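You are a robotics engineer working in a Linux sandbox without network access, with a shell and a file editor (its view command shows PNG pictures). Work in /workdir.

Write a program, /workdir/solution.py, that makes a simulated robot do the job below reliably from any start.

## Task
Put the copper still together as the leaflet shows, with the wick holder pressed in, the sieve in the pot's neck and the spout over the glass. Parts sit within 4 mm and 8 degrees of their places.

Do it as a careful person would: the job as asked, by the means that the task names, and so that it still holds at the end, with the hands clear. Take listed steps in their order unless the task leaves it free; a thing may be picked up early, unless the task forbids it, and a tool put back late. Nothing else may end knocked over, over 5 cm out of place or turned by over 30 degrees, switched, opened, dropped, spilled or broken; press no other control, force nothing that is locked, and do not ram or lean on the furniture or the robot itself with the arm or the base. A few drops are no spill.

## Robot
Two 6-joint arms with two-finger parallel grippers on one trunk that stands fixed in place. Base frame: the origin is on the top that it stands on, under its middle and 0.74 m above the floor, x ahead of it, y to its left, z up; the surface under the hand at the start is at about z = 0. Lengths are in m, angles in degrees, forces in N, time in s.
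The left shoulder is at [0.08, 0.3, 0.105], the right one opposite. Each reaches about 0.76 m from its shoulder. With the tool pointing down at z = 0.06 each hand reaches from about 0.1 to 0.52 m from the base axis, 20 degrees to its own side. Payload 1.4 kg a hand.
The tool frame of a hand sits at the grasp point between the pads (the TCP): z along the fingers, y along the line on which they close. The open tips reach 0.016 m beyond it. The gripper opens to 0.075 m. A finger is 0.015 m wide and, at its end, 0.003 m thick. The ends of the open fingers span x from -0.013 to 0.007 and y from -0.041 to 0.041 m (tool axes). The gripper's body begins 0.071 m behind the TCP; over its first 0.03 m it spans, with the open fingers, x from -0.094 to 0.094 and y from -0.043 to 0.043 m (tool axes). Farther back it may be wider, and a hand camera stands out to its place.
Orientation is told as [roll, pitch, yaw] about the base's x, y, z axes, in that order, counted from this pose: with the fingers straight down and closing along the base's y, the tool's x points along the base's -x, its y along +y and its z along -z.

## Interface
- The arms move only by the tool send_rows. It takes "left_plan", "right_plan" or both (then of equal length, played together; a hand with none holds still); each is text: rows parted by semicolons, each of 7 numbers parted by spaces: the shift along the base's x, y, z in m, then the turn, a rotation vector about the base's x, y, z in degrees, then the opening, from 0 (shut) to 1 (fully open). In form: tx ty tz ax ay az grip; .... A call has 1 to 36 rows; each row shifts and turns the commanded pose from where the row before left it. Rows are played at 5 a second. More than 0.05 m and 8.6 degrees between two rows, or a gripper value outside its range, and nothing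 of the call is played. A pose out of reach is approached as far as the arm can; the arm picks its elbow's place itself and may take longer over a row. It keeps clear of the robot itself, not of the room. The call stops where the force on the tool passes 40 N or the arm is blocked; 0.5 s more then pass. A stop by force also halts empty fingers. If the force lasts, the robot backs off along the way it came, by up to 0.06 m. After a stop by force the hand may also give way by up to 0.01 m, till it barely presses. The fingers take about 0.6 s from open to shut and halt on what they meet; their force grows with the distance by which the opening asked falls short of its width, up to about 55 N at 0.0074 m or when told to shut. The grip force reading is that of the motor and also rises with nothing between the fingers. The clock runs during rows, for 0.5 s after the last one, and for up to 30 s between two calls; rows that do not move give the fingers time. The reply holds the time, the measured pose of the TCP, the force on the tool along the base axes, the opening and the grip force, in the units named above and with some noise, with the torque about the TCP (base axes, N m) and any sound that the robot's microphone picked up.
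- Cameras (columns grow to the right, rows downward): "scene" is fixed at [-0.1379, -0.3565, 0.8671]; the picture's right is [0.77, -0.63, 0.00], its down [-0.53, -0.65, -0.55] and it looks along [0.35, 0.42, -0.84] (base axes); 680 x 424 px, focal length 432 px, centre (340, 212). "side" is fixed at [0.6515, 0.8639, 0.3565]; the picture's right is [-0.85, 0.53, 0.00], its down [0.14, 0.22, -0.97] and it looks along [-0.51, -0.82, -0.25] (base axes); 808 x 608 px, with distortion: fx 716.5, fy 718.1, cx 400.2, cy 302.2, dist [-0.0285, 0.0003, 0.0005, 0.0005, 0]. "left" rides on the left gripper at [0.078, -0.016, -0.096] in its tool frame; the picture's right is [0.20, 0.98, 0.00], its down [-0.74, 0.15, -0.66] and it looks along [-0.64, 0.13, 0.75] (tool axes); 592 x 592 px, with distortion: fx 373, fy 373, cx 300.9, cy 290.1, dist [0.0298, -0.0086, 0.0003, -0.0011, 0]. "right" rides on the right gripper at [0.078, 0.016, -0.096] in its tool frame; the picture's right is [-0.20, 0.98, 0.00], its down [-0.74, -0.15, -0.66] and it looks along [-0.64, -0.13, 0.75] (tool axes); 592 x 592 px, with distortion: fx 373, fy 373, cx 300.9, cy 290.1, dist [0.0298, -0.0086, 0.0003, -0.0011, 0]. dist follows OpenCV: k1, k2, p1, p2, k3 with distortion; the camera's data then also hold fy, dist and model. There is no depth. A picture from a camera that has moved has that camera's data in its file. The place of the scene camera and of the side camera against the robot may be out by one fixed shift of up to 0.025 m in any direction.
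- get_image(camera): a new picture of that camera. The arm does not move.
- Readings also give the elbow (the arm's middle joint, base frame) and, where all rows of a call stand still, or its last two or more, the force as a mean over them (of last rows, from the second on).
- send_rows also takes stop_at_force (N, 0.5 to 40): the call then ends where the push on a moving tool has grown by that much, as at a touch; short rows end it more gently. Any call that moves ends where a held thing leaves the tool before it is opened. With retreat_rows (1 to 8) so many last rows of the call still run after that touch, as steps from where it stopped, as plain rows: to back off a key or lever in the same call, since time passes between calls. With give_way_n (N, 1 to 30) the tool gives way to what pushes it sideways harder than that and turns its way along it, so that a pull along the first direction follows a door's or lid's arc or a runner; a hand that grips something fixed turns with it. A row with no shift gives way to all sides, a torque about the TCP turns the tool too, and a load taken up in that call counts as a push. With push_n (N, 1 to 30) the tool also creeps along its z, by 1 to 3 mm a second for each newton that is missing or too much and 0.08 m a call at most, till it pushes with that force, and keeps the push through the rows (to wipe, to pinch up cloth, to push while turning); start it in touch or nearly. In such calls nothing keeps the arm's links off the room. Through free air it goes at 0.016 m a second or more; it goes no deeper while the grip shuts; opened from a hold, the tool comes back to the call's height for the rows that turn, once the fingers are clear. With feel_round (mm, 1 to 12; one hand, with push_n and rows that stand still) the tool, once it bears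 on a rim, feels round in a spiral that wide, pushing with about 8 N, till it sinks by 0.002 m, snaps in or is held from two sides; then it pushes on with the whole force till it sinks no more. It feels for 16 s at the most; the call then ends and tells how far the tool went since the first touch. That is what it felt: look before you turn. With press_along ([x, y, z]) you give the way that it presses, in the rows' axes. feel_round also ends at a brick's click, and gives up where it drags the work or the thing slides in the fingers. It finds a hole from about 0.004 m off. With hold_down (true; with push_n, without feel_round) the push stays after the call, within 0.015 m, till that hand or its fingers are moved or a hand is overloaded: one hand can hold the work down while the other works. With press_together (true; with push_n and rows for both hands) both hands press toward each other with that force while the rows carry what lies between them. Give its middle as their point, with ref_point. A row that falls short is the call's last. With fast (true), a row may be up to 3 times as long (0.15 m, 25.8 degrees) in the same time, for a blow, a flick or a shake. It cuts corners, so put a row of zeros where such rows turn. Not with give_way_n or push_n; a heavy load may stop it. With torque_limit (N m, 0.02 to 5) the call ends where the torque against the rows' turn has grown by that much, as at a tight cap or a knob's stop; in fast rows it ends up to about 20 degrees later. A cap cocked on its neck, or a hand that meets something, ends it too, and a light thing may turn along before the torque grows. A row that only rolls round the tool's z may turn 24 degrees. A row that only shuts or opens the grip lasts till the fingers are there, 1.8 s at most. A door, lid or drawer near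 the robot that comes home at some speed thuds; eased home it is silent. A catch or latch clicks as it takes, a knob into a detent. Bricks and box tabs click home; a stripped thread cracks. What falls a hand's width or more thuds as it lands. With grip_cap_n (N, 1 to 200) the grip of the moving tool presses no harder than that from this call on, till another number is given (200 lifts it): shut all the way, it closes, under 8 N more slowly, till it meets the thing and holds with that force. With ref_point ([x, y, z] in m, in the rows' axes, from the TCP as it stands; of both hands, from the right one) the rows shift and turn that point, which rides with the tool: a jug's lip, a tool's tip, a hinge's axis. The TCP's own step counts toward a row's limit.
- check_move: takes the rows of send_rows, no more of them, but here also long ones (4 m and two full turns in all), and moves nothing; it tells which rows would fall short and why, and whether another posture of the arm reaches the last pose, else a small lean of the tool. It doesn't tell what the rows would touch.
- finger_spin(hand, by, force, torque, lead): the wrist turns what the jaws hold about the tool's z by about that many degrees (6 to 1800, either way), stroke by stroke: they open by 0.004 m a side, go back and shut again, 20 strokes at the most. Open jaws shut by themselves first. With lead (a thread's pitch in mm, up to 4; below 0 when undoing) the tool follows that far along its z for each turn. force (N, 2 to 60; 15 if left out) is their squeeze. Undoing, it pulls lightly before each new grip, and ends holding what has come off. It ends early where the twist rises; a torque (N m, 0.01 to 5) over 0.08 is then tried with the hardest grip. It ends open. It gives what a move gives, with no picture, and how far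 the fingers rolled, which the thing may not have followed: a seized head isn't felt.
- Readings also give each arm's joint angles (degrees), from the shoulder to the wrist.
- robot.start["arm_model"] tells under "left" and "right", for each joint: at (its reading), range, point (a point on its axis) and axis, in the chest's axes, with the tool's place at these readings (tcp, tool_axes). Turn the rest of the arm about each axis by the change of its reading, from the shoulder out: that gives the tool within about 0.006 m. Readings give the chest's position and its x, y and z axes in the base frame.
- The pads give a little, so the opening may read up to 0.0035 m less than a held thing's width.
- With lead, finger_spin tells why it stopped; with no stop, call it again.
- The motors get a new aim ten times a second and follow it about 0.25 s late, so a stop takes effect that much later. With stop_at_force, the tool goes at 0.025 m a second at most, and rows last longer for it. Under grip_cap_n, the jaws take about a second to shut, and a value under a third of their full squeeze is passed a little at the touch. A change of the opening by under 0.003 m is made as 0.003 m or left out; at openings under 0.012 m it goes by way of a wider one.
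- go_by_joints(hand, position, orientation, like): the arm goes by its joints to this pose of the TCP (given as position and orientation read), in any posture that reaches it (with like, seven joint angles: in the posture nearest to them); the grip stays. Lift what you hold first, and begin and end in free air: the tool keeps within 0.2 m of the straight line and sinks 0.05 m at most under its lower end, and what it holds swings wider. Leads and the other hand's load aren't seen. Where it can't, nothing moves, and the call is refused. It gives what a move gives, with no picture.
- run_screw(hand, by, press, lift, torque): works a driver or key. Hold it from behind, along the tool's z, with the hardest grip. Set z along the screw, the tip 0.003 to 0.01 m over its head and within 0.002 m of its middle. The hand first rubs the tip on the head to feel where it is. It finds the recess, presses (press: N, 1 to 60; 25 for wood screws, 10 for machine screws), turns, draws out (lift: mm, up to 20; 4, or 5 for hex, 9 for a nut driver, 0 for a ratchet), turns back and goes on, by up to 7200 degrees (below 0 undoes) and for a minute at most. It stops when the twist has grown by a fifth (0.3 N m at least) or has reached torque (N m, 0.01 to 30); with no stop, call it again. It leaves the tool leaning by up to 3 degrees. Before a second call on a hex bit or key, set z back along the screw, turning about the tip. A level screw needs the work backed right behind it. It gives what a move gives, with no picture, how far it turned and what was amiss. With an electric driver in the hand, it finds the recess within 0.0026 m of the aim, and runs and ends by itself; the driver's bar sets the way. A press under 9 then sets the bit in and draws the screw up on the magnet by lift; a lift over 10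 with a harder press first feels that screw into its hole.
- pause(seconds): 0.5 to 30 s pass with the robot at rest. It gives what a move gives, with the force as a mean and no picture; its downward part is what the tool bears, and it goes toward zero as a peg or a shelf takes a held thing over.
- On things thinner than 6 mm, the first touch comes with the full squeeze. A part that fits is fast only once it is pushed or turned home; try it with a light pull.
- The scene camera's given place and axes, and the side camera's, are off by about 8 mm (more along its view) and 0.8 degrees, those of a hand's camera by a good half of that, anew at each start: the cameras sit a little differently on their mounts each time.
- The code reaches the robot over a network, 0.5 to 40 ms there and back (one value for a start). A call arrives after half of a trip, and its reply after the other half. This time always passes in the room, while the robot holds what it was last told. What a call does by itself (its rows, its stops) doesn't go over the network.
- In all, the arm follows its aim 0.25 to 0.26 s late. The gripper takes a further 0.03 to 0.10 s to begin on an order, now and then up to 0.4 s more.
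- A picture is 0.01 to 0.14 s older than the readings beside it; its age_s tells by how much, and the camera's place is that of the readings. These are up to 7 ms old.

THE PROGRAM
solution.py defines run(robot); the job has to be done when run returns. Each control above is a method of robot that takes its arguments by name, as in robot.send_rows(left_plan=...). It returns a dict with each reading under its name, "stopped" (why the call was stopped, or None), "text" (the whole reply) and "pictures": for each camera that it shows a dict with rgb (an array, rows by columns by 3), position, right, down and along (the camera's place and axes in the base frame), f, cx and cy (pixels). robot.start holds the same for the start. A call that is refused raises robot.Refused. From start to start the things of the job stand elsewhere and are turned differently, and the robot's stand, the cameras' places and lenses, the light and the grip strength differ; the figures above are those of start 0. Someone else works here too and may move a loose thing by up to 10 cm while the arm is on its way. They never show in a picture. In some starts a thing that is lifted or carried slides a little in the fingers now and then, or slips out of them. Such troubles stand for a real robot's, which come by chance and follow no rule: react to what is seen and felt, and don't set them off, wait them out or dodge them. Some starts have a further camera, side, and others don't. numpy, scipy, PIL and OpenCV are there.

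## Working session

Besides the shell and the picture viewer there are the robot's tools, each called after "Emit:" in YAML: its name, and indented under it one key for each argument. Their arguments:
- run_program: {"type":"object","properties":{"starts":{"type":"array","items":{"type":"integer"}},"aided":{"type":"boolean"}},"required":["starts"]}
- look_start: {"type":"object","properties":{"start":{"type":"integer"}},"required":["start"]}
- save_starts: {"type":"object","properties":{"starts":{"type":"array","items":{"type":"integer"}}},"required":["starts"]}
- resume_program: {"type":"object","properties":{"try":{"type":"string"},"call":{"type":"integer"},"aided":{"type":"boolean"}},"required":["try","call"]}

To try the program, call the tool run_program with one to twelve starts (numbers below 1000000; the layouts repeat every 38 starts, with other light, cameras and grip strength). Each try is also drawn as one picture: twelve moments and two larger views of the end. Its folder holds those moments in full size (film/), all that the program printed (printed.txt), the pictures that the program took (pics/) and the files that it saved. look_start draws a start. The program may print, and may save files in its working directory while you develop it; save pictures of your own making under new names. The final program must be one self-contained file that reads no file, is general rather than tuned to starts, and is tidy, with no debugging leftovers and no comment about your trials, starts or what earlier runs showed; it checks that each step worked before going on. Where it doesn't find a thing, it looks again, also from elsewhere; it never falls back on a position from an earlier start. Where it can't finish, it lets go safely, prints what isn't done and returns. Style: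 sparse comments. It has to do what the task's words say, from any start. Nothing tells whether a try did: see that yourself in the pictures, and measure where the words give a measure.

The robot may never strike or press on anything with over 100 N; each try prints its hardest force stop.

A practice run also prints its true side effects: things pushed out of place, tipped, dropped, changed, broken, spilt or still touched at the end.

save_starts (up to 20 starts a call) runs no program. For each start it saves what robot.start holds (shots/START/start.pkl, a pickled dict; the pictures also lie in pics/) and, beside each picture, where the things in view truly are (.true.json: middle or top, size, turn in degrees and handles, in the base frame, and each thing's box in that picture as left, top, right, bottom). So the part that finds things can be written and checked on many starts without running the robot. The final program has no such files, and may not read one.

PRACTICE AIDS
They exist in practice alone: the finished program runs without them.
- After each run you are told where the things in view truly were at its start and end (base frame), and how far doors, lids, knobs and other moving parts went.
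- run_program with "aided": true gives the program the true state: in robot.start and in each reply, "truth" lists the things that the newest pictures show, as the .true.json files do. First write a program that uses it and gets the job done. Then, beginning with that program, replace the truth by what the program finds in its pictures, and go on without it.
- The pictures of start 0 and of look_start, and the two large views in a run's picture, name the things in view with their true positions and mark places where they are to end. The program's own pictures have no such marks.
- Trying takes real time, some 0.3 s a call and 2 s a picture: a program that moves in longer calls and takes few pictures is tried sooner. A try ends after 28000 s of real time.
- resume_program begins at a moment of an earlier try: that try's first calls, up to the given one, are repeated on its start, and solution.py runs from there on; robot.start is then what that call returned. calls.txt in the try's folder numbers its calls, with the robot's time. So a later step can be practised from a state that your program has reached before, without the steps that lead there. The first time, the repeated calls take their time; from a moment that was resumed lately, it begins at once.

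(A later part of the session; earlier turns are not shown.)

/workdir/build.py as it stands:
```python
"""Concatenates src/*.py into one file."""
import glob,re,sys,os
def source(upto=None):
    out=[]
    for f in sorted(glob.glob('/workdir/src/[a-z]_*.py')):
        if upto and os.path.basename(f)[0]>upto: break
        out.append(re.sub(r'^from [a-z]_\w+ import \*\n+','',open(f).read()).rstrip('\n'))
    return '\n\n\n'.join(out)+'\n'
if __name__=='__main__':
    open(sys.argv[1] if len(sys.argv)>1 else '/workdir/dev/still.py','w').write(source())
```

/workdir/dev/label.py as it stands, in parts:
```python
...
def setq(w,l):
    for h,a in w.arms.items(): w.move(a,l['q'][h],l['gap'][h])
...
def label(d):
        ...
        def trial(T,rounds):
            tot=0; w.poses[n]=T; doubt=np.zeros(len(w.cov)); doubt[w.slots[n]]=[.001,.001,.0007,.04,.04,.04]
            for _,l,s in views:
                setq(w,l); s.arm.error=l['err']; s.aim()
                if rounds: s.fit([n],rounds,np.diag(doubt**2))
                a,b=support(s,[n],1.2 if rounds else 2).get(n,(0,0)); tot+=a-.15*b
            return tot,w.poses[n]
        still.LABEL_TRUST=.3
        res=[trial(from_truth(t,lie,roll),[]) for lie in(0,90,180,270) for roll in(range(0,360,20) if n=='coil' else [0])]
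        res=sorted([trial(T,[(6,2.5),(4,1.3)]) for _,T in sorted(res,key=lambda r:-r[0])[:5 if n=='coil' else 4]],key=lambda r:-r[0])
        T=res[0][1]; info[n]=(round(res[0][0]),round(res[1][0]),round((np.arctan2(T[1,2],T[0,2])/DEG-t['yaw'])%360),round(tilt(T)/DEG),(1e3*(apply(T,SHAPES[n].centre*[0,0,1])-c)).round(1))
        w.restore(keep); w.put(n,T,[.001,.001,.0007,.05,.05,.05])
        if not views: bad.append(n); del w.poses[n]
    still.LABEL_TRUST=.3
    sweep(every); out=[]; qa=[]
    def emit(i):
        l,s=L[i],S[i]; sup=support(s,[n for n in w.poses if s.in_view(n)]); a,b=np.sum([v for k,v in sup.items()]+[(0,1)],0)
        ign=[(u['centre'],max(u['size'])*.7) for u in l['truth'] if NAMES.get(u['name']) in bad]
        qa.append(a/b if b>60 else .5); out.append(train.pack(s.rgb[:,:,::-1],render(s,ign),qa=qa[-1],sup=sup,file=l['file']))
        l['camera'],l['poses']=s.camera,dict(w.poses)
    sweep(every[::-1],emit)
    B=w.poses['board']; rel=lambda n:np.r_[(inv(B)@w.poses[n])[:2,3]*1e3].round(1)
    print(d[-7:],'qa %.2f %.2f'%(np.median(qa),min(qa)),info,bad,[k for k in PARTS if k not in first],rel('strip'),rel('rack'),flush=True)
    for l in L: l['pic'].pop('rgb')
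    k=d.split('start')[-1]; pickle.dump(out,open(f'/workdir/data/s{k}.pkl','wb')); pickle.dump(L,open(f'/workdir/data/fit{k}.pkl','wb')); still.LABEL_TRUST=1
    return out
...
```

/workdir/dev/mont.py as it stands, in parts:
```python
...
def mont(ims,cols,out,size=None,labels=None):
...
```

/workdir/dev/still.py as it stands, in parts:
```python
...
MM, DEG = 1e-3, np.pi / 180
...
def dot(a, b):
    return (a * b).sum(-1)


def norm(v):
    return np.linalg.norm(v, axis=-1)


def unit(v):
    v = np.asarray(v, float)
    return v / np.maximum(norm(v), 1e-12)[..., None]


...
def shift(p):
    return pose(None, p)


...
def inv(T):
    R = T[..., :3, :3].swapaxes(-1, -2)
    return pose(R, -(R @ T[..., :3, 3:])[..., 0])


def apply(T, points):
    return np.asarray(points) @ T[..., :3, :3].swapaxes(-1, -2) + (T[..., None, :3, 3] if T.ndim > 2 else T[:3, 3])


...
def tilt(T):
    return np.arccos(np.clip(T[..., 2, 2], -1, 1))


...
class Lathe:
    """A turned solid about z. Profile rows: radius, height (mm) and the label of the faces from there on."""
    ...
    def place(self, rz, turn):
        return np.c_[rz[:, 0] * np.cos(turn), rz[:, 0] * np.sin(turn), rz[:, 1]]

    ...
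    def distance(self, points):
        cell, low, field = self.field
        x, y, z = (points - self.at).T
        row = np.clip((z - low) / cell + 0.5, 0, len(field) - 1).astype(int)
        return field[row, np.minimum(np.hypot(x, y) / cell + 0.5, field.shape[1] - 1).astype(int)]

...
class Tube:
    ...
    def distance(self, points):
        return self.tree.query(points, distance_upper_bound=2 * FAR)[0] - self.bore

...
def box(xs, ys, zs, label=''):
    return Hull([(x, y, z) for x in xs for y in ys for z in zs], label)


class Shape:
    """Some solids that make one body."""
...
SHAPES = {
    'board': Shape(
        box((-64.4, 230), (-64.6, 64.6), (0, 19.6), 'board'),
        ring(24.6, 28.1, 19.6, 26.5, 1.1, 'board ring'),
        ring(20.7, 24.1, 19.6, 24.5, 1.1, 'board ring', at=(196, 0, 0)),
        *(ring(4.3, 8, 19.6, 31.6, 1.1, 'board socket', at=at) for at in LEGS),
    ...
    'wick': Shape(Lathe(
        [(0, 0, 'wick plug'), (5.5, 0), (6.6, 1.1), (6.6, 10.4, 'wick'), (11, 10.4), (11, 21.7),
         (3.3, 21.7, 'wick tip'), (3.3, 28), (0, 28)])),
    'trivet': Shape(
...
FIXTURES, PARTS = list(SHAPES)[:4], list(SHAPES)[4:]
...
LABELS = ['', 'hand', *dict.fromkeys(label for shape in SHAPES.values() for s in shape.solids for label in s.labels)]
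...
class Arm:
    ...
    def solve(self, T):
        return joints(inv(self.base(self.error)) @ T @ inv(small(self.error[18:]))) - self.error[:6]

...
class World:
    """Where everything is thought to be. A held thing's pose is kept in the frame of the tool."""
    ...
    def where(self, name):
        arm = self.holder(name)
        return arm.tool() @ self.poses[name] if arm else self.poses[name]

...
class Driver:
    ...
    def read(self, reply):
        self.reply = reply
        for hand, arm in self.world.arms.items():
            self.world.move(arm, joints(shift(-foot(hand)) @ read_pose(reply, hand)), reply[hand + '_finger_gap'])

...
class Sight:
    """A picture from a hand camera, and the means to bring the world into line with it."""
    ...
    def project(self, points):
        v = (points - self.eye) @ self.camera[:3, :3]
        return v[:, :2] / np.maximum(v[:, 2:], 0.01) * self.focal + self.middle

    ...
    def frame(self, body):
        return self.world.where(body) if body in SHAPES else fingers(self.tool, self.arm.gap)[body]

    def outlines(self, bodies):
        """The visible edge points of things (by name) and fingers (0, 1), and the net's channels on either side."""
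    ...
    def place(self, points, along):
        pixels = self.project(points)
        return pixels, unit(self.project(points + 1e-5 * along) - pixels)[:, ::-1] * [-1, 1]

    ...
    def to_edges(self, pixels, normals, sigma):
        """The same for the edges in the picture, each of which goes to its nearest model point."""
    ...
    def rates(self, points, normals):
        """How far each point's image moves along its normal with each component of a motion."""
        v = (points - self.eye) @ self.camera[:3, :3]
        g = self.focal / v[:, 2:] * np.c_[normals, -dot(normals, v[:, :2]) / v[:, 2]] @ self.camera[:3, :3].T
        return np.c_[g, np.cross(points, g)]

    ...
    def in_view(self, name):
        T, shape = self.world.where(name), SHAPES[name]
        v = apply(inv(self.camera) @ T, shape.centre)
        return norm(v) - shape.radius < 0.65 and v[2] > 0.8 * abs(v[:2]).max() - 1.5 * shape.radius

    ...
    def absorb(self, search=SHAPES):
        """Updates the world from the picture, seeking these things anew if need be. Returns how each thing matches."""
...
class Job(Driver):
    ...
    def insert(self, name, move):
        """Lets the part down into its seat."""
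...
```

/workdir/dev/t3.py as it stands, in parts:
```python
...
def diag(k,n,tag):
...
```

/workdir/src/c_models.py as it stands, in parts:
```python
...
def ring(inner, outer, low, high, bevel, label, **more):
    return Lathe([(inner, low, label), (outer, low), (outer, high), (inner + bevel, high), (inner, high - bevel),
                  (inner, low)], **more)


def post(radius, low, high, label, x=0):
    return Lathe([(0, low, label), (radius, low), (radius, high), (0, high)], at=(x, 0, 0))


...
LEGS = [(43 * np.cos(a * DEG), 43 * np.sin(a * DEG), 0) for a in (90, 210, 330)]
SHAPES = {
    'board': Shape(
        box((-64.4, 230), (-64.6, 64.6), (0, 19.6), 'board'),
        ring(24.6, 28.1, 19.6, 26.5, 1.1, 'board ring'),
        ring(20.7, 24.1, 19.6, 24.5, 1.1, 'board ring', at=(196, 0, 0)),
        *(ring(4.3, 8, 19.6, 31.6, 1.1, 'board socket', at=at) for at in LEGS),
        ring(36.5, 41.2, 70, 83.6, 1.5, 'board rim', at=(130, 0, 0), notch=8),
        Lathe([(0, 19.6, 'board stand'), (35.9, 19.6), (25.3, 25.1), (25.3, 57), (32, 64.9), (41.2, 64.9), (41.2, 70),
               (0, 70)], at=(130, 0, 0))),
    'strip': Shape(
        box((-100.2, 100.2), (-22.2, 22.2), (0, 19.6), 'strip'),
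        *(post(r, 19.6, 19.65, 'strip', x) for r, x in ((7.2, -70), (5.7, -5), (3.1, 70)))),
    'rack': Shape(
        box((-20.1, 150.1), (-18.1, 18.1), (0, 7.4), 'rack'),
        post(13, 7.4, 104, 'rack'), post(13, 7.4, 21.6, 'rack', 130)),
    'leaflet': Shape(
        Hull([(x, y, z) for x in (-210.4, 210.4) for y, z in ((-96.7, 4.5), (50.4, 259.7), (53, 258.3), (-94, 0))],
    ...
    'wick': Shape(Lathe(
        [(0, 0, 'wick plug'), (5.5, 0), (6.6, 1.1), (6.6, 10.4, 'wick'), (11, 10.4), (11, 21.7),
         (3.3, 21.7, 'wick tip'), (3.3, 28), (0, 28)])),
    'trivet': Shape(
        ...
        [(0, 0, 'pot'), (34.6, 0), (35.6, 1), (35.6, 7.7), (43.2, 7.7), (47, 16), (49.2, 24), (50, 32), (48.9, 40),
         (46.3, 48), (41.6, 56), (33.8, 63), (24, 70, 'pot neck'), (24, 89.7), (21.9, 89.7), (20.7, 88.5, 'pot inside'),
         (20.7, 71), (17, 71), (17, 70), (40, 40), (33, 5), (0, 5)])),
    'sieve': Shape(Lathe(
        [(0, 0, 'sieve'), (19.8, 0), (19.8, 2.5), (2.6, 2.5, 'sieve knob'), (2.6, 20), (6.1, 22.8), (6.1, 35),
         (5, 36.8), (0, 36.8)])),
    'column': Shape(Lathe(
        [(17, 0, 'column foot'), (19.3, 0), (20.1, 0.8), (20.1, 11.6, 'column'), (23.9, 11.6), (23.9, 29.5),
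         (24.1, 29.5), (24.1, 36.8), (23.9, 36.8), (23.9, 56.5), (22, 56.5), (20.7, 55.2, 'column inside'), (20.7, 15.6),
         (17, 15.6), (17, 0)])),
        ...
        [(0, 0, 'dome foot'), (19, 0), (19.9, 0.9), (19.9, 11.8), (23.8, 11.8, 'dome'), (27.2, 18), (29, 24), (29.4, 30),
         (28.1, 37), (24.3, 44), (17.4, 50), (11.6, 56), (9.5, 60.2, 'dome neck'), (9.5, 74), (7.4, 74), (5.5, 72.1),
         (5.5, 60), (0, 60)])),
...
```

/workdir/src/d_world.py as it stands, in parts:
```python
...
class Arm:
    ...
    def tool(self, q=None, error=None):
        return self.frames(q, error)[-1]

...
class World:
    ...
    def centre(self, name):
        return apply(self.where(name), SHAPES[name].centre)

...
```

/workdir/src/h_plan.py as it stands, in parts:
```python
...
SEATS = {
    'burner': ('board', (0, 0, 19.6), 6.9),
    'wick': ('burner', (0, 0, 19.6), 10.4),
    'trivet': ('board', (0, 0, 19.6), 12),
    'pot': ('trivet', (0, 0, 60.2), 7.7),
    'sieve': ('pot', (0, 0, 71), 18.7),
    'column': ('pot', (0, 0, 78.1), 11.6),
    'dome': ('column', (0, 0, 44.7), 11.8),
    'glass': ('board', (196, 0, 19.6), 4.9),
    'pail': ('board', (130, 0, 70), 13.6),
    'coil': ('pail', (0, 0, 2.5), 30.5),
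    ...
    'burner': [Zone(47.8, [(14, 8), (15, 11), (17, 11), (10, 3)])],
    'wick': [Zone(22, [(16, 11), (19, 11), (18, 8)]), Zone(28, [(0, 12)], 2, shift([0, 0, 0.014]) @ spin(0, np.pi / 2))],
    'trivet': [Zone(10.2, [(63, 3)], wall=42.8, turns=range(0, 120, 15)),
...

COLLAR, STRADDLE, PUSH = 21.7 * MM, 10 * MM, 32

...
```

```bash
cd /workdir/runs; head -30 019_start38/log.txt | cut -c1-330; tail -3 019_start38/log.txt | cut -c1-300; echo; cut -c1-330 019_start41/log.txt | head -40
```

```text
  pic 1 c4 l 1.7s stri:0.70/10437 | 
  pic 2 c6 r 2.7s boar:0.82/25125 leaf:0.89/16879 pot:0.85/5023 colu:0.74/1024 coil:0.63/1704 ther:0.71/1303 | pot[-8.  22.5 -0.1]/0.0(0.0) colu[-13.6  25.7  -0.8]/0.0(0.0) coil[-9.4  8.3  1.9]/89.0(90.0) ther[-3.5 18.8 -0.8]/0.0(0.0)
  pic 3 c8 l 1.5s stri:0.31/712 rack:0.81/9839 pail:0.85/12431 pipe:0.65/3451 | pail[ 2.3 11.4 -0.2]/0.0(0.0) pipe[ 1.  12.9 -0.5]/0.2(0.0)
  pic 4 c10 l 1.1s pot:0.10/701 triv:0.88/8428 siev:0.88/3122 | triv[-8.2 11.8 -0. ]/0.0(0.0) siev[-6.4 15.  -0.6]/0.0(0.0)
  pic 5 c12 l 0.6s dome:0.88/11894 | dome[-10.    8.7   0. ]/0.0(0.0)
  pic 6 c14 r 0.9s  | 
  pic 7 c16 r 2.1s dome:0.44/885 burn:0.67/1062 | burn[-9.2  8.7 -0. ]/0.0(0.0)
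  pic 8 c18 l 1.3s pot:0.87/11316 | pot[-2.7 12.7 -0.2]/0.0(0.0)
  pic 9 c20 l 1.3s  | 
  pic 10 c22 r 1.6s leaf:0.49/6747 pipe:0.40/3130 | 
  pic 11 c24 r 1.8s  | 
  pic 12 c27 l 1.4s  | 
  pic 13 c29 l 1.3s  | 
  pic 14 c31 l 1.6s stri:0.10/764 | 
  pic 15 c33 r 1.7s  | 
  pic 16 c35 r 1.5s coil:0.32/575 ther:0.44/291 rack:0.50/2424 pot:0.45/1622 stri:0.88/11876 | 
  pic 17 c37 l 1.5s ther:0.39/396 | 
  pic 18 c39 l 0.6s  | 
  pic 19 c41 l 0.5s  | 
  pic 20 c43 l 0.5s  | 
  pic 21 c45 r 0.7s boar:0.19/4337 | 
  pic 22 c47 l 0.9s ther:0.39/255 rack:0.04/318 pipe:0.21/341 | 
  pic 23 c49 l 0.8s  | 
  pic 24 c51 l 1.0s  | 
  pic 25 c53 r 1.2s coil:0.36/3977 | 
  pic 26 c55 r 2.3s triv:0.23/130 siev:0.38/284 pot:0.44/1943 | 
  pic 27 c57 r 0.8s  | 
  pic 28 c59 r 1.1s  | 
  pic 29 c61 r 0.8s  | 
  pic 30 c63 l 1.0s dome:0.38/3843 | 
  pic 66 c136 r 1.8s  | 
!! cannot find the wick
!! not done: ['burner', 'wick', 'trivet', 'pot', 'sieve', 'column', 'dome', 'glass', 'pail', 'coil', 'pipe', 'thermometer']

  pic 1 c4 l 2.6s boar:0.78/29082 stri:0.72/2933 burn:0.87/2731 pail:0.77/6025 | burn[ -0.2 -11.5  -0. ]/0.0(0.0) pail[-24.1  -2.5  -0.1]/0.0(0.0)
  pic 2 c6 r 1.8s stri:0.00/464 coil:0.70/5514 | coil[ -7.5 -10.    0.4]/89.9(91.0)
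  pic 3 c8 r 2.0s triv:0.65/3334 siev:0.72/831 colu:0.85/1639 glas:0.71/3683 | triv[ 8.2 -6.3 -0. ]/0.0(0.0) siev[  8.4 -18.   -0.6]/0.0(0.0) colu[ 12.2 -17.   -0.7]/0.0(0.0) glas[  5.6 -18.   -0. ]/0.0(0.0)
  pic 4 c10 l 1.2s  | 
  pic 5 c12 r 1.0s colu:0.13/351 pot:0.74/3820 dome:0.81/3725 | pot[17.9 -9.9 -0.1]/0.0(0.0) dome[ 13.  -10.1  -0. ]/0.0(0.0)
  pic 6 c14 l 1.0s  | 
  pic 7 c16 r 2.5s stri:0.87/16293 rack:0.75/5555 leaf:0.39/34020 pipe:0.72/1791 | pipe[  0.8 -21.5   0. ]/0.1(0.0)
  inspect leaflet
  inspect leaflet
  inspect leaflet
  inspect leaflet
  inspect leaflet
  inspect leaflet
!! no free way for the left arm
  inspect leaflet
  inspect leaflet
  inspect leaflet
  inspect leaflet
!! no free way for the right arm
  inspect leaflet
  inspect leaflet
  inspect leaflet
  inspect leaflet
!! no free way for the right arm
  inspect leaflet
  inspect leaflet
!! no free way for the right arm
  inspect leaflet
  inspect leaflet
  inspect leaflet
  inspect leaflet
!! no free way for the right arm
  inspect leaflet
  inspect leaflet
  inspect leaflet
  inspect leaflet
  inspect leaflet
  inspect leaflet
  inspect leaflet
  inspect leaflet
```

```bash
cd /workdir; tail -1 tmp/train2.log; cp data/w2.pkl data/w.pkl; cat dev/mont.py; ls runs/019_start38/pics | head -8; cat > dev/rv.py <<'EOF'
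"""rv.py RUN pic,pic,... [net|fit|both|redo]: overlays for the pictures of a run"""
import os,sys; os.environ.setdefault('OPENBLAS_NUM_THREADS','1')
from truth import *
import pickle,glob,mont
COL=np.random.default_rng(1).integers(40,255,(256,3)).astype('u1'); COL[0]=0; COL[1]=(60,60,60); COL[255]=255
def files(d): return [f for f in sorted(glob.glob(d+'/pics/*.png'),key=lambda f:int(f.split('/')[-1].split('_')[0])) if not f.split('/')[-1].startswith('000_')]
def load(d,k,key='after'):
    l=pickle.load(open(d+'/looks/%03d.pkl'%k,'rb')); F=files(d); n=len(glob.glob(d+'/looks/*')); f=F[k-1+max(0,len(F)-n)]
    l['shot']['rgb']=cv2.imread(f)[:,:,::-1].copy(); w=pickle.loads(l[key]); return l,w,Sight(w,w.arms[l['hand']],l['shot'])
def draw(s,scale=1):
    im=cv2.resize(s.rgb[:,:,::-1],None,fx=scale,fy=scale,interpolation=cv2.INTER_CUBIC); w=s.world
    for o in s.outlines([n for n in w.poses if s.in_view(n)]+[0,1]):
        p=(s.project(apply(s.frame(o.body),o.points))+.5)*scale-.5
        for x,y in np.rint(p).astype(int): im[y:y+1+(scale>2),x:x+1+(scale>2)]=(0,255,0)
    return im
def net(s,scale=1): return cv2.resize(COL[s.labels],None,fx=2*scale,fy=2*scale,interpolation=cv2.INTER_NEAREST)
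if __name__=='__main__':
    d=glob.glob('/workdir/runs/*'+sys.argv[1])[-1]; mode=sys.argv[3] if len(sys.argv)>3 else 'fit'; ims=[]; tags=[]; zoom=sys.argv[4] if len(sys.argv)>4 else None
    for k in map(int,sys.argv[2].split(',')):
        l,w,s=load(d,k,'before' if mode=='redo' else 'after'); sc=3 if zoom else 1
        if mode=='redo': print(k,{n:round(m.score,2) for n,m in s.absorb([n for n in SHAPES if n not in l['done']]).items()})
        for im in ([draw(s,sc)] if mode!='net' else [])+([net(s,sc)] if mode in('net','both') else []):
            if zoom:
                c=s.project((w.centre(zoom) if zoom in w.poses else s.tool[:3,3])[None])[0]; h=int(sys.argv[5]) if len(sys.argv)>5 else 74
                im=cv2.getRectSubPix(im,(6*h,int(4.5*h)),tuple(map(float,c*sc)))
            ims.append(im[::-1,::-1].copy()); tags.append(str(k))
    n=len(ims); mont.mont(ims,2 if n<=4 else 3 if n<=9 and mode!='both' else 4,'/workdir/tmp/a.jpg',(592,448) if n<=4 else (444,336),tags)
EOF
cd dev; python3 rv.py 019_start38 2,3,6,16,17,22 both
```

```text
done 8724
import cv2,numpy as np,glob,sys
def mont(ims,cols,out,size=None,labels=None):
    o=[]
    for i,im in enumerate(ims):
        if isinstance(im,str): im=cv2.imread(im)
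        im=np.ascontiguousarray(im)
        if size: im=cv2.resize(im,size if isinstance(size,tuple) else (size,size),interpolation=cv2.INTER_AREA if (size if not isinstance(size,tuple) else size[0])<im.shape[1] else cv2.INTER_CUBIC)
        if labels: cv2.putText(im,str(labels[i]),(4,18),0,.6,(0,255,0),2)
        o.append(im)
    while len(o)%cols: o.append(0*o[0])
    cv2.imwrite(out,np.vstack([np.hstack(o[i:i+cols]) for i in range(0,len(o),cols)]))
if __name__=='__main__':
    f=sys.argv[4:]
    mont([cv2.imread(x)[::-1,::-1] if ('left' in x or 'right' in x) else cv2.imread(x) for x in f],int(sys.argv[2]),sys.argv[1],int(sys.argv[3]),[x.split('/')[-1][:-4] for x in f])
000_left.json
000_left.png
000_right.json
000_right.png
000_scene.json
000_scene.png
000_side.json
000_side.png
```

View /workdir/tmp/a.jpg

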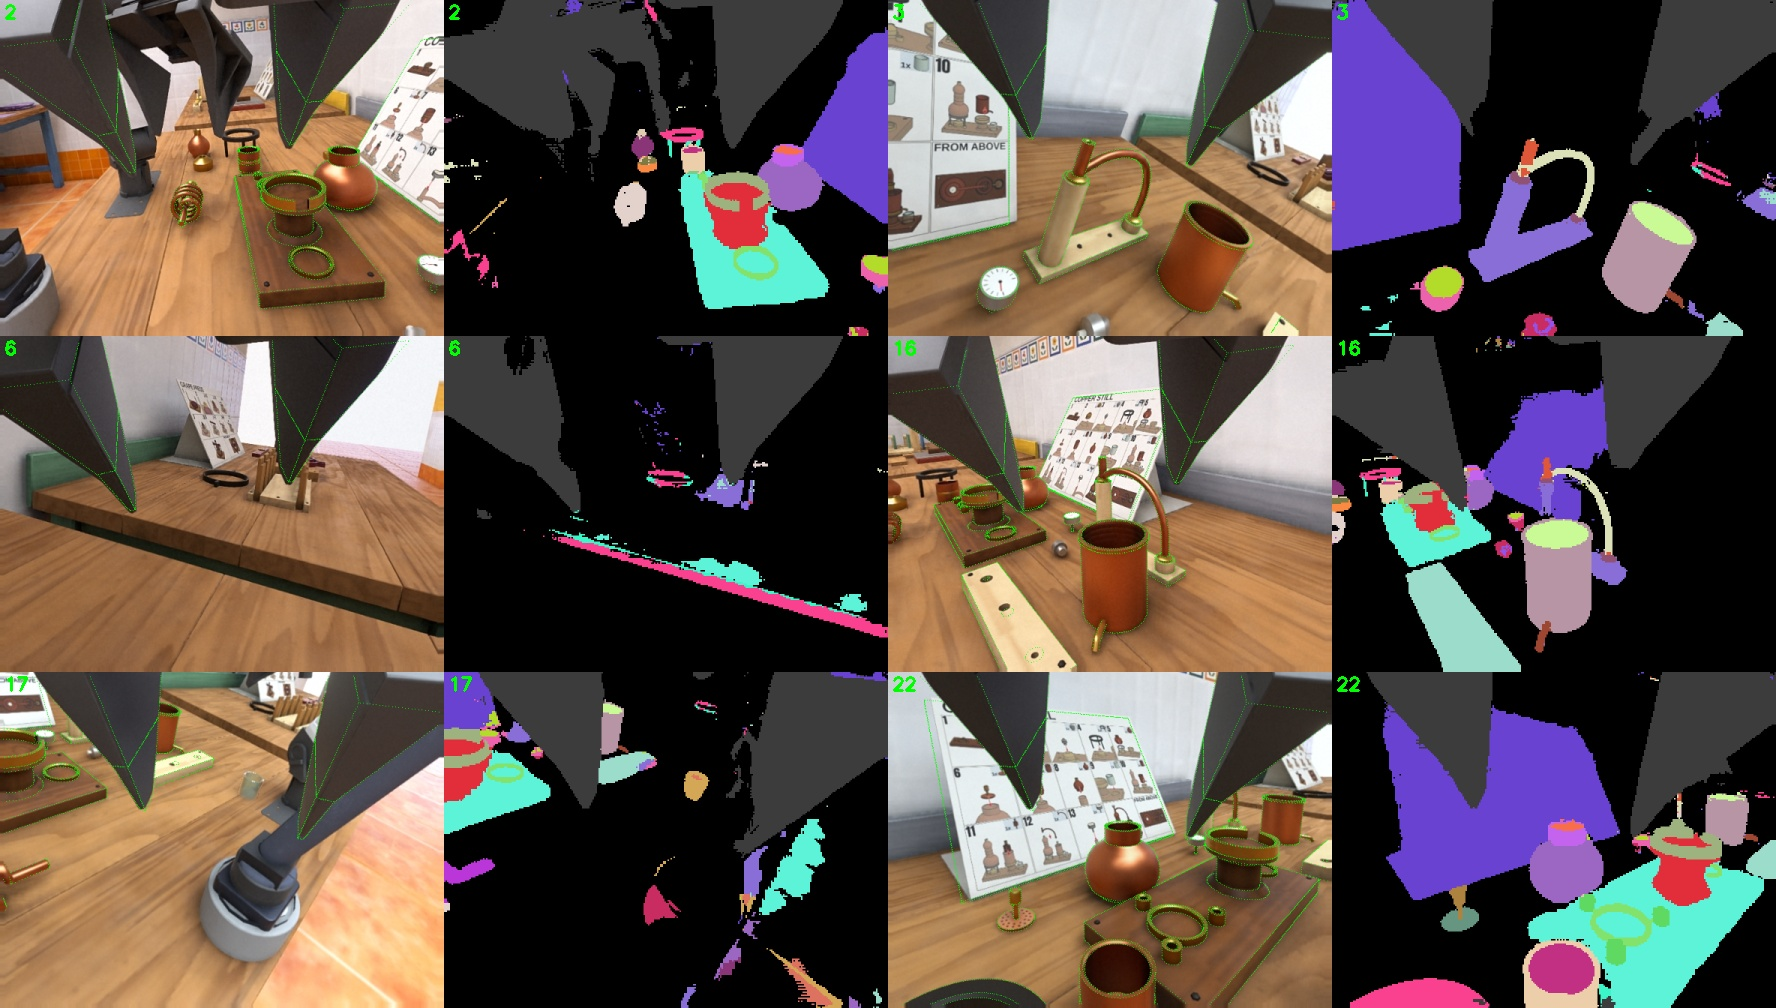

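```bash
cd /workdir/dev; cat q1.py; sed -i 's/for lie in(0,90,180,270) for roll/for lie in((0,90,180,270) if n=="coil" else range(0,360,15)) for roll/' label.py; (python3 label.py 38 39 > ../tmp/l1.log &  python3 label.py 41 43 > ../tmp/l2.log; wait); cat ../tmp/l1.log ../tmp/l2.log; python3 q1.py 38,wick,3 39,wick,3 41,wick,3 43,wick,3
```

```text
from label import *
import mont
ims=[];tags=[]
def crops(k,n,m=3):
    D=pickle.load(open(f'/workdir/data/s{k}.pkl','rb')); j=list(SHAPES).index(n)
    for d in sorted(D,key=lambda d:-d['area'].get(j,0))[:m]:
        rgb,l=train.unpack(d); y,x=np.nonzero((OWNER[np.minimum(l,41)]==j)&(l<255)); c=((x.min()+x.max())//2,(y.min()+y.max())//2); r=int(max(np.ptp(x),np.ptp(y))*.7)+6
        M=np.array([[1,0,r-c[0]],[0,1,r-c[1]]],float)*130/r; M[:,2]+=(130/r-1)/2
        a=cv2.warpAffine(rgb,M,(260,260),flags=cv2.INTER_CUBIC); b=cv2.warpAffine(l,M,(260,260),flags=cv2.INTER_NEAREST)
        im=a[:,:,::-1].copy(); e=(b!=np.roll(b,1,0))|(b!=np.roll(b,1,1)); im[e]=(0,255,0); ims.append(im[::-1,::-1]); tags.append(f'{k} {n}')
if __name__=='__main__':
    for a in sys.argv[1:]:
        k,n,m=a.split(','); crops(k,n,int(m))
    mont.mont(ims,7,'/workdir/tmp/a.jpg',(260,260),tags)
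start38 qa 0.45 0.31 {'coil': (739, 715, 270, 90, array([0.2, 0.3, 0.3])), 'wick': (78, -19, 181, 89, array([-0.3, -1.3, -0.4]))} [] [] [380.7 -55.2] [295.6 140.1]
start39 qa 0.46 0.22 {'coil': (869, 806, 270, 91, array([-0.5,  0.7, -0.2])), 'wick': (53, -13, 180, 89, array([ 0.8, -0.1,  0.1]))} [] [] [380.5 -55.3] [296.  140.4]
start41 qa 0.42 0.27 {'coil': (739, 699, 270, 91, array([-1. ,  0.2, -0.2])), 'wick': (62, -18, 182, 88, array([ 0.5, -0.7,  0.3]))} [] [] [380.3 -55.2] [295.9 140. ]
start43 qa 0.40 0.21 {'coil': (724, 710, 270, 90, array([-0.5, -0.3, -0.7])), 'wick': (47, 26, 180, 90, array([-1.8, -1.3, -0.4]))} [] [] [380.6 -55.3] [295.6 139.9]
```

View /workdir/tmp/a.jpg

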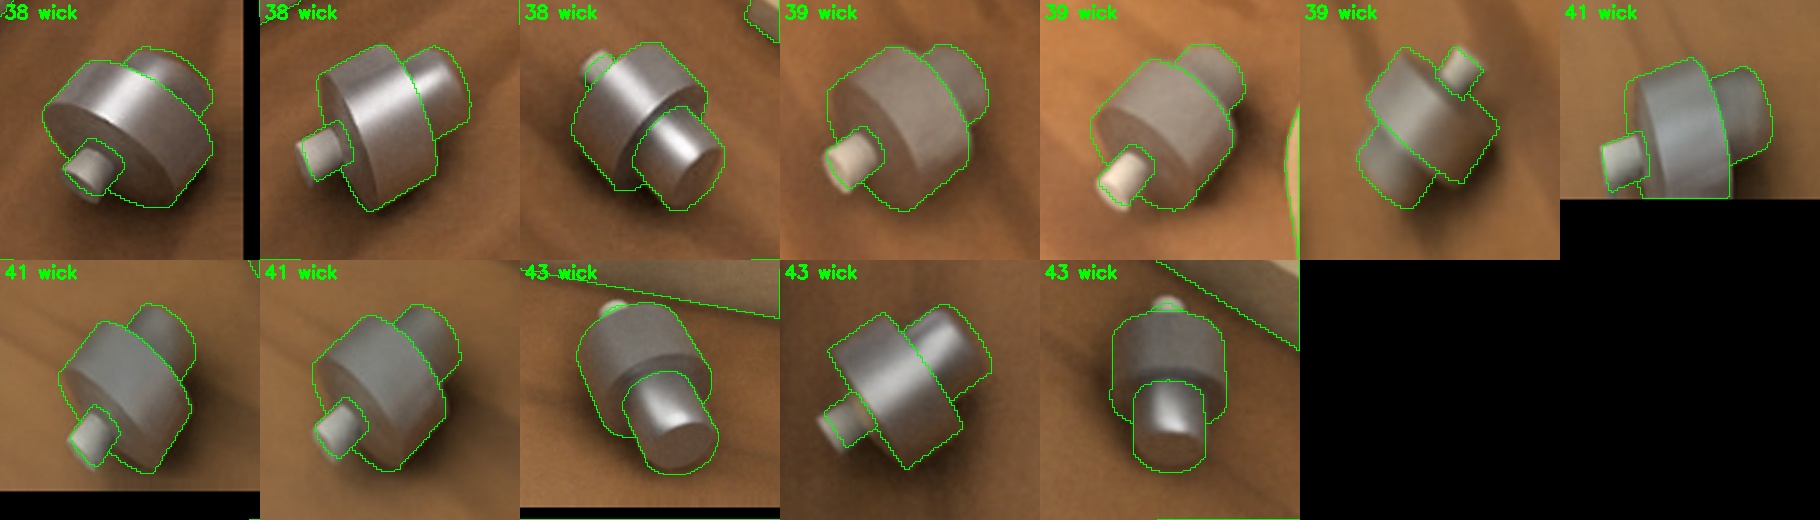

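```bash
cd /workdir/dev; (python3 label.py $(seq 44 59) 40 42 > ../tmp/l1.log 2>&1 &) ; cat > refine.py <<'EOF'
from label import *
import still
def bare(w,arm,shot):
    keep=still.segment; still.segment=lambda rgb,l:np.zeros((4,4,len(LABELS)),'f')
    s=Sight(w,arm,shot); still.segment=keep; return s
def rows(s,n,acc):
    T=s.world.where(n); O=s.outlines([n])
    if not O: return
    o=O[0]; P=apply(T,o.points); A=o.along@T[:3,:3].T
    x=np.zeros(6); c=s.world.centre(n); lie=tilt(T)>.05
    pri=np.diag(1/np.r_[[.5e-3]*3,[.03 if lie else .003]*3]**2)
    for sig in(2,1.3,1,1):
        Q=P+x[:3]+np.cross(x[3:],P-c); p,nn=s.place(Q,A); m,cl=s.to_edges(p,nn,sig); R=s.rates(Q,nn); R=np.c_[R[:,:3],np.cross(Q-c,R[:,:3])]
        wt=cl*.2/sig**2; x=x+np.linalg.solve(R.T*wt@R+pri,R.T@(wt*m)-pri@x)
    Q=P+x[:3]+np.cross(x[3:],P-c); p,nn=s.place(Q,A); m,cl=s.to_edges(p,nn,1.6); wt=cl*.2
    g=R[:,:3]@T[:3,:3]; cols=[]
    d=np.array([abs(sol.distance(o.points)) for sol in SHAPES[n].solids]).argmin(0)
    for k,sol in enumerate(SHAPES[n].solids):
        if not isinstance(sol,Lathe): continue
        v=o.points-sol.at; rz=np.c_[norm(v[:,:2]),v[:,2]]; er=unit(v*[1,1,0])
        u=np.clip(dot(rz[:,None]-sol.rz[:-1],sol.step)/dot(sol.step,sol.step),0,1); far=norm(rz[:,None]-sol.rz[:-1]-u[...,None]*sol.step); j=far.argmin(1); u=u[np.arange(len(j)),j]
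        B=np.zeros((len(j),len(sol.rz))); B[np.arange(len(j)),j]=1-u; B[np.arange(len(j)),j+1]=u; B*=(far.min(1)<1e-4)[:,None]
        cols.append(np.stack([B*dot(g,er)[:,None],B*g[:,2:]],2).reshape(len(j),-1))
    J=np.concatenate(cols,1); K=np.linalg.inv(R.T*wt@R+pri); JR=J.T*wt@R
    H=J.T*wt@J-JR@K@JR.T; b=J.T@(wt*m)-JR@K@(R.T@(wt*m)-pri@x)
    a=acc.setdefault(n,[0,0,0]); a[0]+=H; a[1]+=b; a[2]+=1
def report(acc):
  for n,(H,b,c) in acc.items():
    C=np.linalg.inv(H+np.eye(len(b))/1e-3**2); x=1e3*(C@b).reshape(-1,2); sd=1e3*np.sqrt(np.diag(C)).reshape(-1,2); i=0; out=[]
    for sol in SHAPES[n].solids:
        if isinstance(sol,Lathe):
            for rz in sol.rz*1e3:
                if (abs(x[i])*(sd[i]<.3)).max()>.17: out.append('(%.1f,%.1f)%s'%(*rz,''.join(' %s%+.1f'%(t,v) for t,v,e in zip('rz',x[i],sd[i]) if e<.3 and abs(v)>.17)))
                i+=1
    print(n,c,'; '.join(out))
if __name__=='__main__':
  acc={}; only=sys.argv[1].split(',') if sys.argv[1]!='all' else PARTS+['board','rack']
  for k in sys.argv[2:]:
    for l in pickle.load(open(f'/workdir/data/fit{k}.pkl','rb')):
        w=World(); w.poses=l['poses']; setq(w,l); a=w.arms[l['hand']]; a.error=l['err']; C=l['camera']
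        near=[n for n in only if n in w.poses and norm(w.centre(n)-C[:3,3])<.2+SHAPES[n].radius]
        if not near: continue
        l['pic']['rgb']=cv2.imread(l['file'])[:,:,::-1].copy(); s=bare(w,a,l['pic'])
        for n in near: rows(s,n,acc)
  report(acc)
EOF
time python3 refine.py all 38 39 41 43 $(seq 60 75)
```

```text
pipe 135 (6.1,132.7) r+0.2; (3.7,132.7) r+0.2 z+0.2; (2.8,131.8) z-0.2; (10.3,14.1) z+0.2; (6.1,17.3) r-0.4 z+0.2
board 342 (24.6,19.6) z+0.6; (28.1,19.6) r-0.4 z+0.4; (28.1,26.5) z+0.4; (25.7,26.5) z+0.6; (24.6,25.4) z+0.2; (24.6,19.6) z+0.6; (20.7,19.6) r+0.2 z+0.5; (24.1,19.6) z+0.5; (24.1,24.5) z+0.3; (21.8,24.5) z+0.6; (20.7,19.6) z+0.6; (4.3,19.6) r+0.3; (8.0,19.6) r-0.4 z+0.3; (8.0,31.6) z+0.3; (5.4,31.6) z+0.7; (4.3,30.5) z+0.2; (8.0,19.6) r-0.4 z+0.3; (8.0,31.6) z+0.3; (5.4,31.6) z+0.6; (4.3,30.5) z+0.2; (8.0,19.6) r-0.4 z+0.2; (8.0,31.6) z+0.3; (5.4,31.6) r+0.2 z+0.6; (4.3,30.5) z+0.2; (41.2,70.0) r-0.3; (41.2,83.6) z+0.3; (38.0,83.6) z+0.5; (36.5,82.1) z+0.3; (35.9,19.6) z+0.4; (25.3,25.1) z+0.4; (25.3,57.0) r+0.3; (41.2,64.9) r-0.4
glass 61 (19.3,0.0) r+0.3 z+0.8
pail 108 (33.6,2.5) r-0.3; (12.0,33.0) r+0.3 z+0.5; (9.8,33.0) r+0.3
rack 148 (13.0,7.4) z+0.3; (13.0,7.4) z+0.3; (13.0,21.6) z+0.3
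wick 63 (6.6,10.4) r+0.3 z-0.3; (11.0,10.4) z-0.2; (11.0,21.7) z-0.3; (3.3,21.7) r-0.6 z+0.4; (3.3,28.0) z+0.6
thermometer 63 (14.1,30.4) r-0.3 z+0.2
coil 87 (5.0,33.3) z+0.3; (4.7,90.8) r-0.5; (9.0,99.3) z+0.4; (5.5,117.7) z+0.2
pot 51 (43.2,7.7) z+0.2; (41.6,56.0) r+0.3; (24.0,70.0) r-0.3; (21.9,89.7) z+0.3; (17.0,70.0) r-0.2
sieve 46 (19.8,0.0) r+0.2 z+0.5; (6.1,22.8) z-0.4; (6.1,35.0) r+0.3 z-0.9; (5.0,36.8) z-0.5
column 56 (17.0,0.0) r+0.3; (20.1,0.8) r-0.6 z-0.7; (23.9,11.6) r-0.2 z-0.4; (23.9,29.5) r-0.3; (24.1,29.5) z+0.3; (23.9,36.8) r-0.2; (22.0,56.5) z+0.3; (20.7,15.6) z+0.4; (17.0,15.6) r+0.2; (17.0,0.0) r+0.4
burner 49 (23.9,1.0) r-0.3; (7.3,29.2) r-0.3 z-0.3
trivet 74 (3.6,58.1) r+0.2
dome 58 (23.8,11.8) z+0.3; (28.1,37.0) r+0.2 z-0.8; (9.5,60.2) r-0.2 z-0.2
real	1m3.071s
user	0m59.630s
sys	0m1.372s
```

```bash
cd /workdir/dev; python3 - <<'EOF'
import pickle
L=pickle.load(open('layouts.pkl','rb'))
for k,t in L[1].items(): print(k,t['size'],t['tilt'],t['centre'][2])
EOF
cat > /tmp/x.py <<'EOF'
import sys; sys.path.insert(0,'/workdir/dev')
from refine import *
prof=[(0,0,'wick plug'),(5.6,0),(6.7,1.1),(6.7,9.8,'wick'),(10.6,9.8),(11,10.6),(11,21.1),(3,21.1,'wick tip'),(3,28.6),(0,28.6)]
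SHAPES['wick']=Shape(Lathe(prof)); acc={}
for k in [38,39,41,43]+list(range(60,76)):
    for l in pickle.load(open(f'/workdir/data/fit{k}.pkl','rb')):
        w=World(); w.poses=l['poses']; setq(w,l); a=w.arms[l['hand']]; a.error=l['err']; C=l['camera']
        if 'wick' not in w.poses or norm(w.centre('wick')-C[:3,3])>.22: continue
        w.poses['wick']=w.poses['wick']@shift(.0005*UP)
        l['pic']['rgb']=cv2.imread(l['file'])[:,:,::-1].copy(); rows(bare(w,a,l['pic']),'wick',acc)
report(acc)
EOF
python3 /tmp/x.py
```

```text
spirit burner [0.048, 0.048, 0.03] 0 0.015
iron trivet [0.095, 0.096, 0.068] 0 0.034
copper pot [0.097, 0.097, 0.09] 0 0.045
herb sieve [0.04, 0.04, 0.037] 0 0.019
copper column [0.047, 0.047, 0.057] 0 0.029
copper onion dome [0.06, 0.06, 0.074] 0 0.037
small glass [0.04, 0.04, 0.04] 0 0.02
copper cooling pail [0.1, 0.074, 0.09] 0 0.045
copper coil [0.056, 0.056, 0.122] 91 0.025
swan neck pipe [0.151, 0.021, 0.133] 0 0.077
round thermometer [0.03, 0.03, 0.031] 0 0.016
wick holder [0.022, 0.022, 0.028] 90 0.011
leaflet [0.42, 0.193, 0.265] 0 0.133
wick 64 (5.6,0.0) z+0.4; (6.7,1.1) r-0.2 z-0.2; (6.7,9.8) r+0.2 z-0.2; (10.6,9.8) r+0.4; (11.0,21.1) z-0.3; (3.0,21.1) r-0.3 z+0.3; (3.0,28.6) r+0.3
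```

```bash
cd /workdir; pkill -f label.py; python3 - <<'EOF'
s=open('src/c_models.py').read()
a=s.index("    'board': Shape("); b=s.index("    'leaflet': Shape(")
s=s[:a]+"""    'board': Shape(
        box((-64.4, 230), (-64.6, 64.6), (0, 20), 'board'),
        ring(24.6, 28, 20, 27, 1.1, 'board ring'),
        ring(20.7, 24.1, 20, 25, 1.1, 'board ring', at=(196, 0, 0)),
        *(ring(4.3, 7.9, 20, 32, 1.1, 'board socket', at=at) for at in LEGS),
        ring(36.5, 41.1, 70, 84, 1.5, 'board rim', at=(130, 0, 0), notch=8),
        Lathe([(0, 20, 'board stand'), (35.9, 20), (25.4, 25.5), (25.4, 57), (32, 64.9), (41, 64.9), (41, 70), (0, 70)],
              at=(130, 0, 0))),
    'strip': Shape(
        box((-100.2, 100.2), (-22.2, 22.2), (0, 20), 'strip'),
        *(post(r, 20, 20.05, 'strip', x) for r, x in ((7.2, -70), (5.7, -5), (3.1, 70)))),
    'rack': Shape(
        box((-20.1, 150.1), (-18.1, 18.1), (0, 7.8), 'rack'),
        post(13, 7.8, 104, 'rack'), post(13, 7.8, 22, 'rack', 130)),
"""+s[b:]
s=s.replace("""(6.6, 10.4, 'wick'), (11, 10.4), (11, 21.7),
         (3.3, 21.7, 'wick tip'), (3.3, 28), (0, 28)]""","""(6.7, 9.2, 'wick'), (11, 9.2), (11, 20.8),
         (3, 20.8, 'wick tip'), (3.1, 28.1), (0, 28.1)]""")
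s=s.replace("(6.1, 22.8), (6.1, 35),\n         (5, 36.8), (0, 36.8)","(6.1, 22.5), (6.3, 34.2),\n         (5, 36.5), (0, 36.5)")
s=s.replace("(23.9, 56.5), (22, 56.5), (20.7, 55.2,","(23.9, 56.8), (22, 56.8), (20.7, 55.4,").replace("(28.1, 37)","(28.3, 36.5)")
s=s.replace("(24, 89.7), (21.9, 89.7), (20.7, 88.5,","(24, 89.9), (21.9, 89.9), (20.7, 88.6,")
open('src/c_models.py','w').write(s)
s=open('src/h_plan.py').read()
s=s.replace("(0, 0, 19.6), 6.9)","(0, 0, 20), 7)").replace("'wick': ('burner', (0, 0, 19.6), 10.4)","'wick': ('burner', (0, 0, 20.8), 9.2)").replace("(0, 0, 19.6), 12)","(0, 0, 20), 12)").replace("(196, 0, 19.6), 4.9)","(196, 0, 20), 5)").replace("70), 13.6)","70), 14)")
s=s.replace("[(16, 11), (19, 11), (18, 8)]","[(15, 11), (18, 11), (17, 8)]").replace("21.7 * MM, 10 * MM","20.8 * MM, 10 * MM").replace("(0, 0, 78.1), 11.6","(0, 0, 78.3), 11.6").replace("(0, 0, 44.7), 11.8","(0, 0, 45), 11.8")
open('src/h_plan.py','w').write(s)
EOF
python3 build.py; cd dev; (python3 label.py $(seq 38 75) > ../tmp/l1.log 2>&1 &); python3 rv.py 019_start38 4,7,21,25,26,30 both
```

```text
(no output)
```

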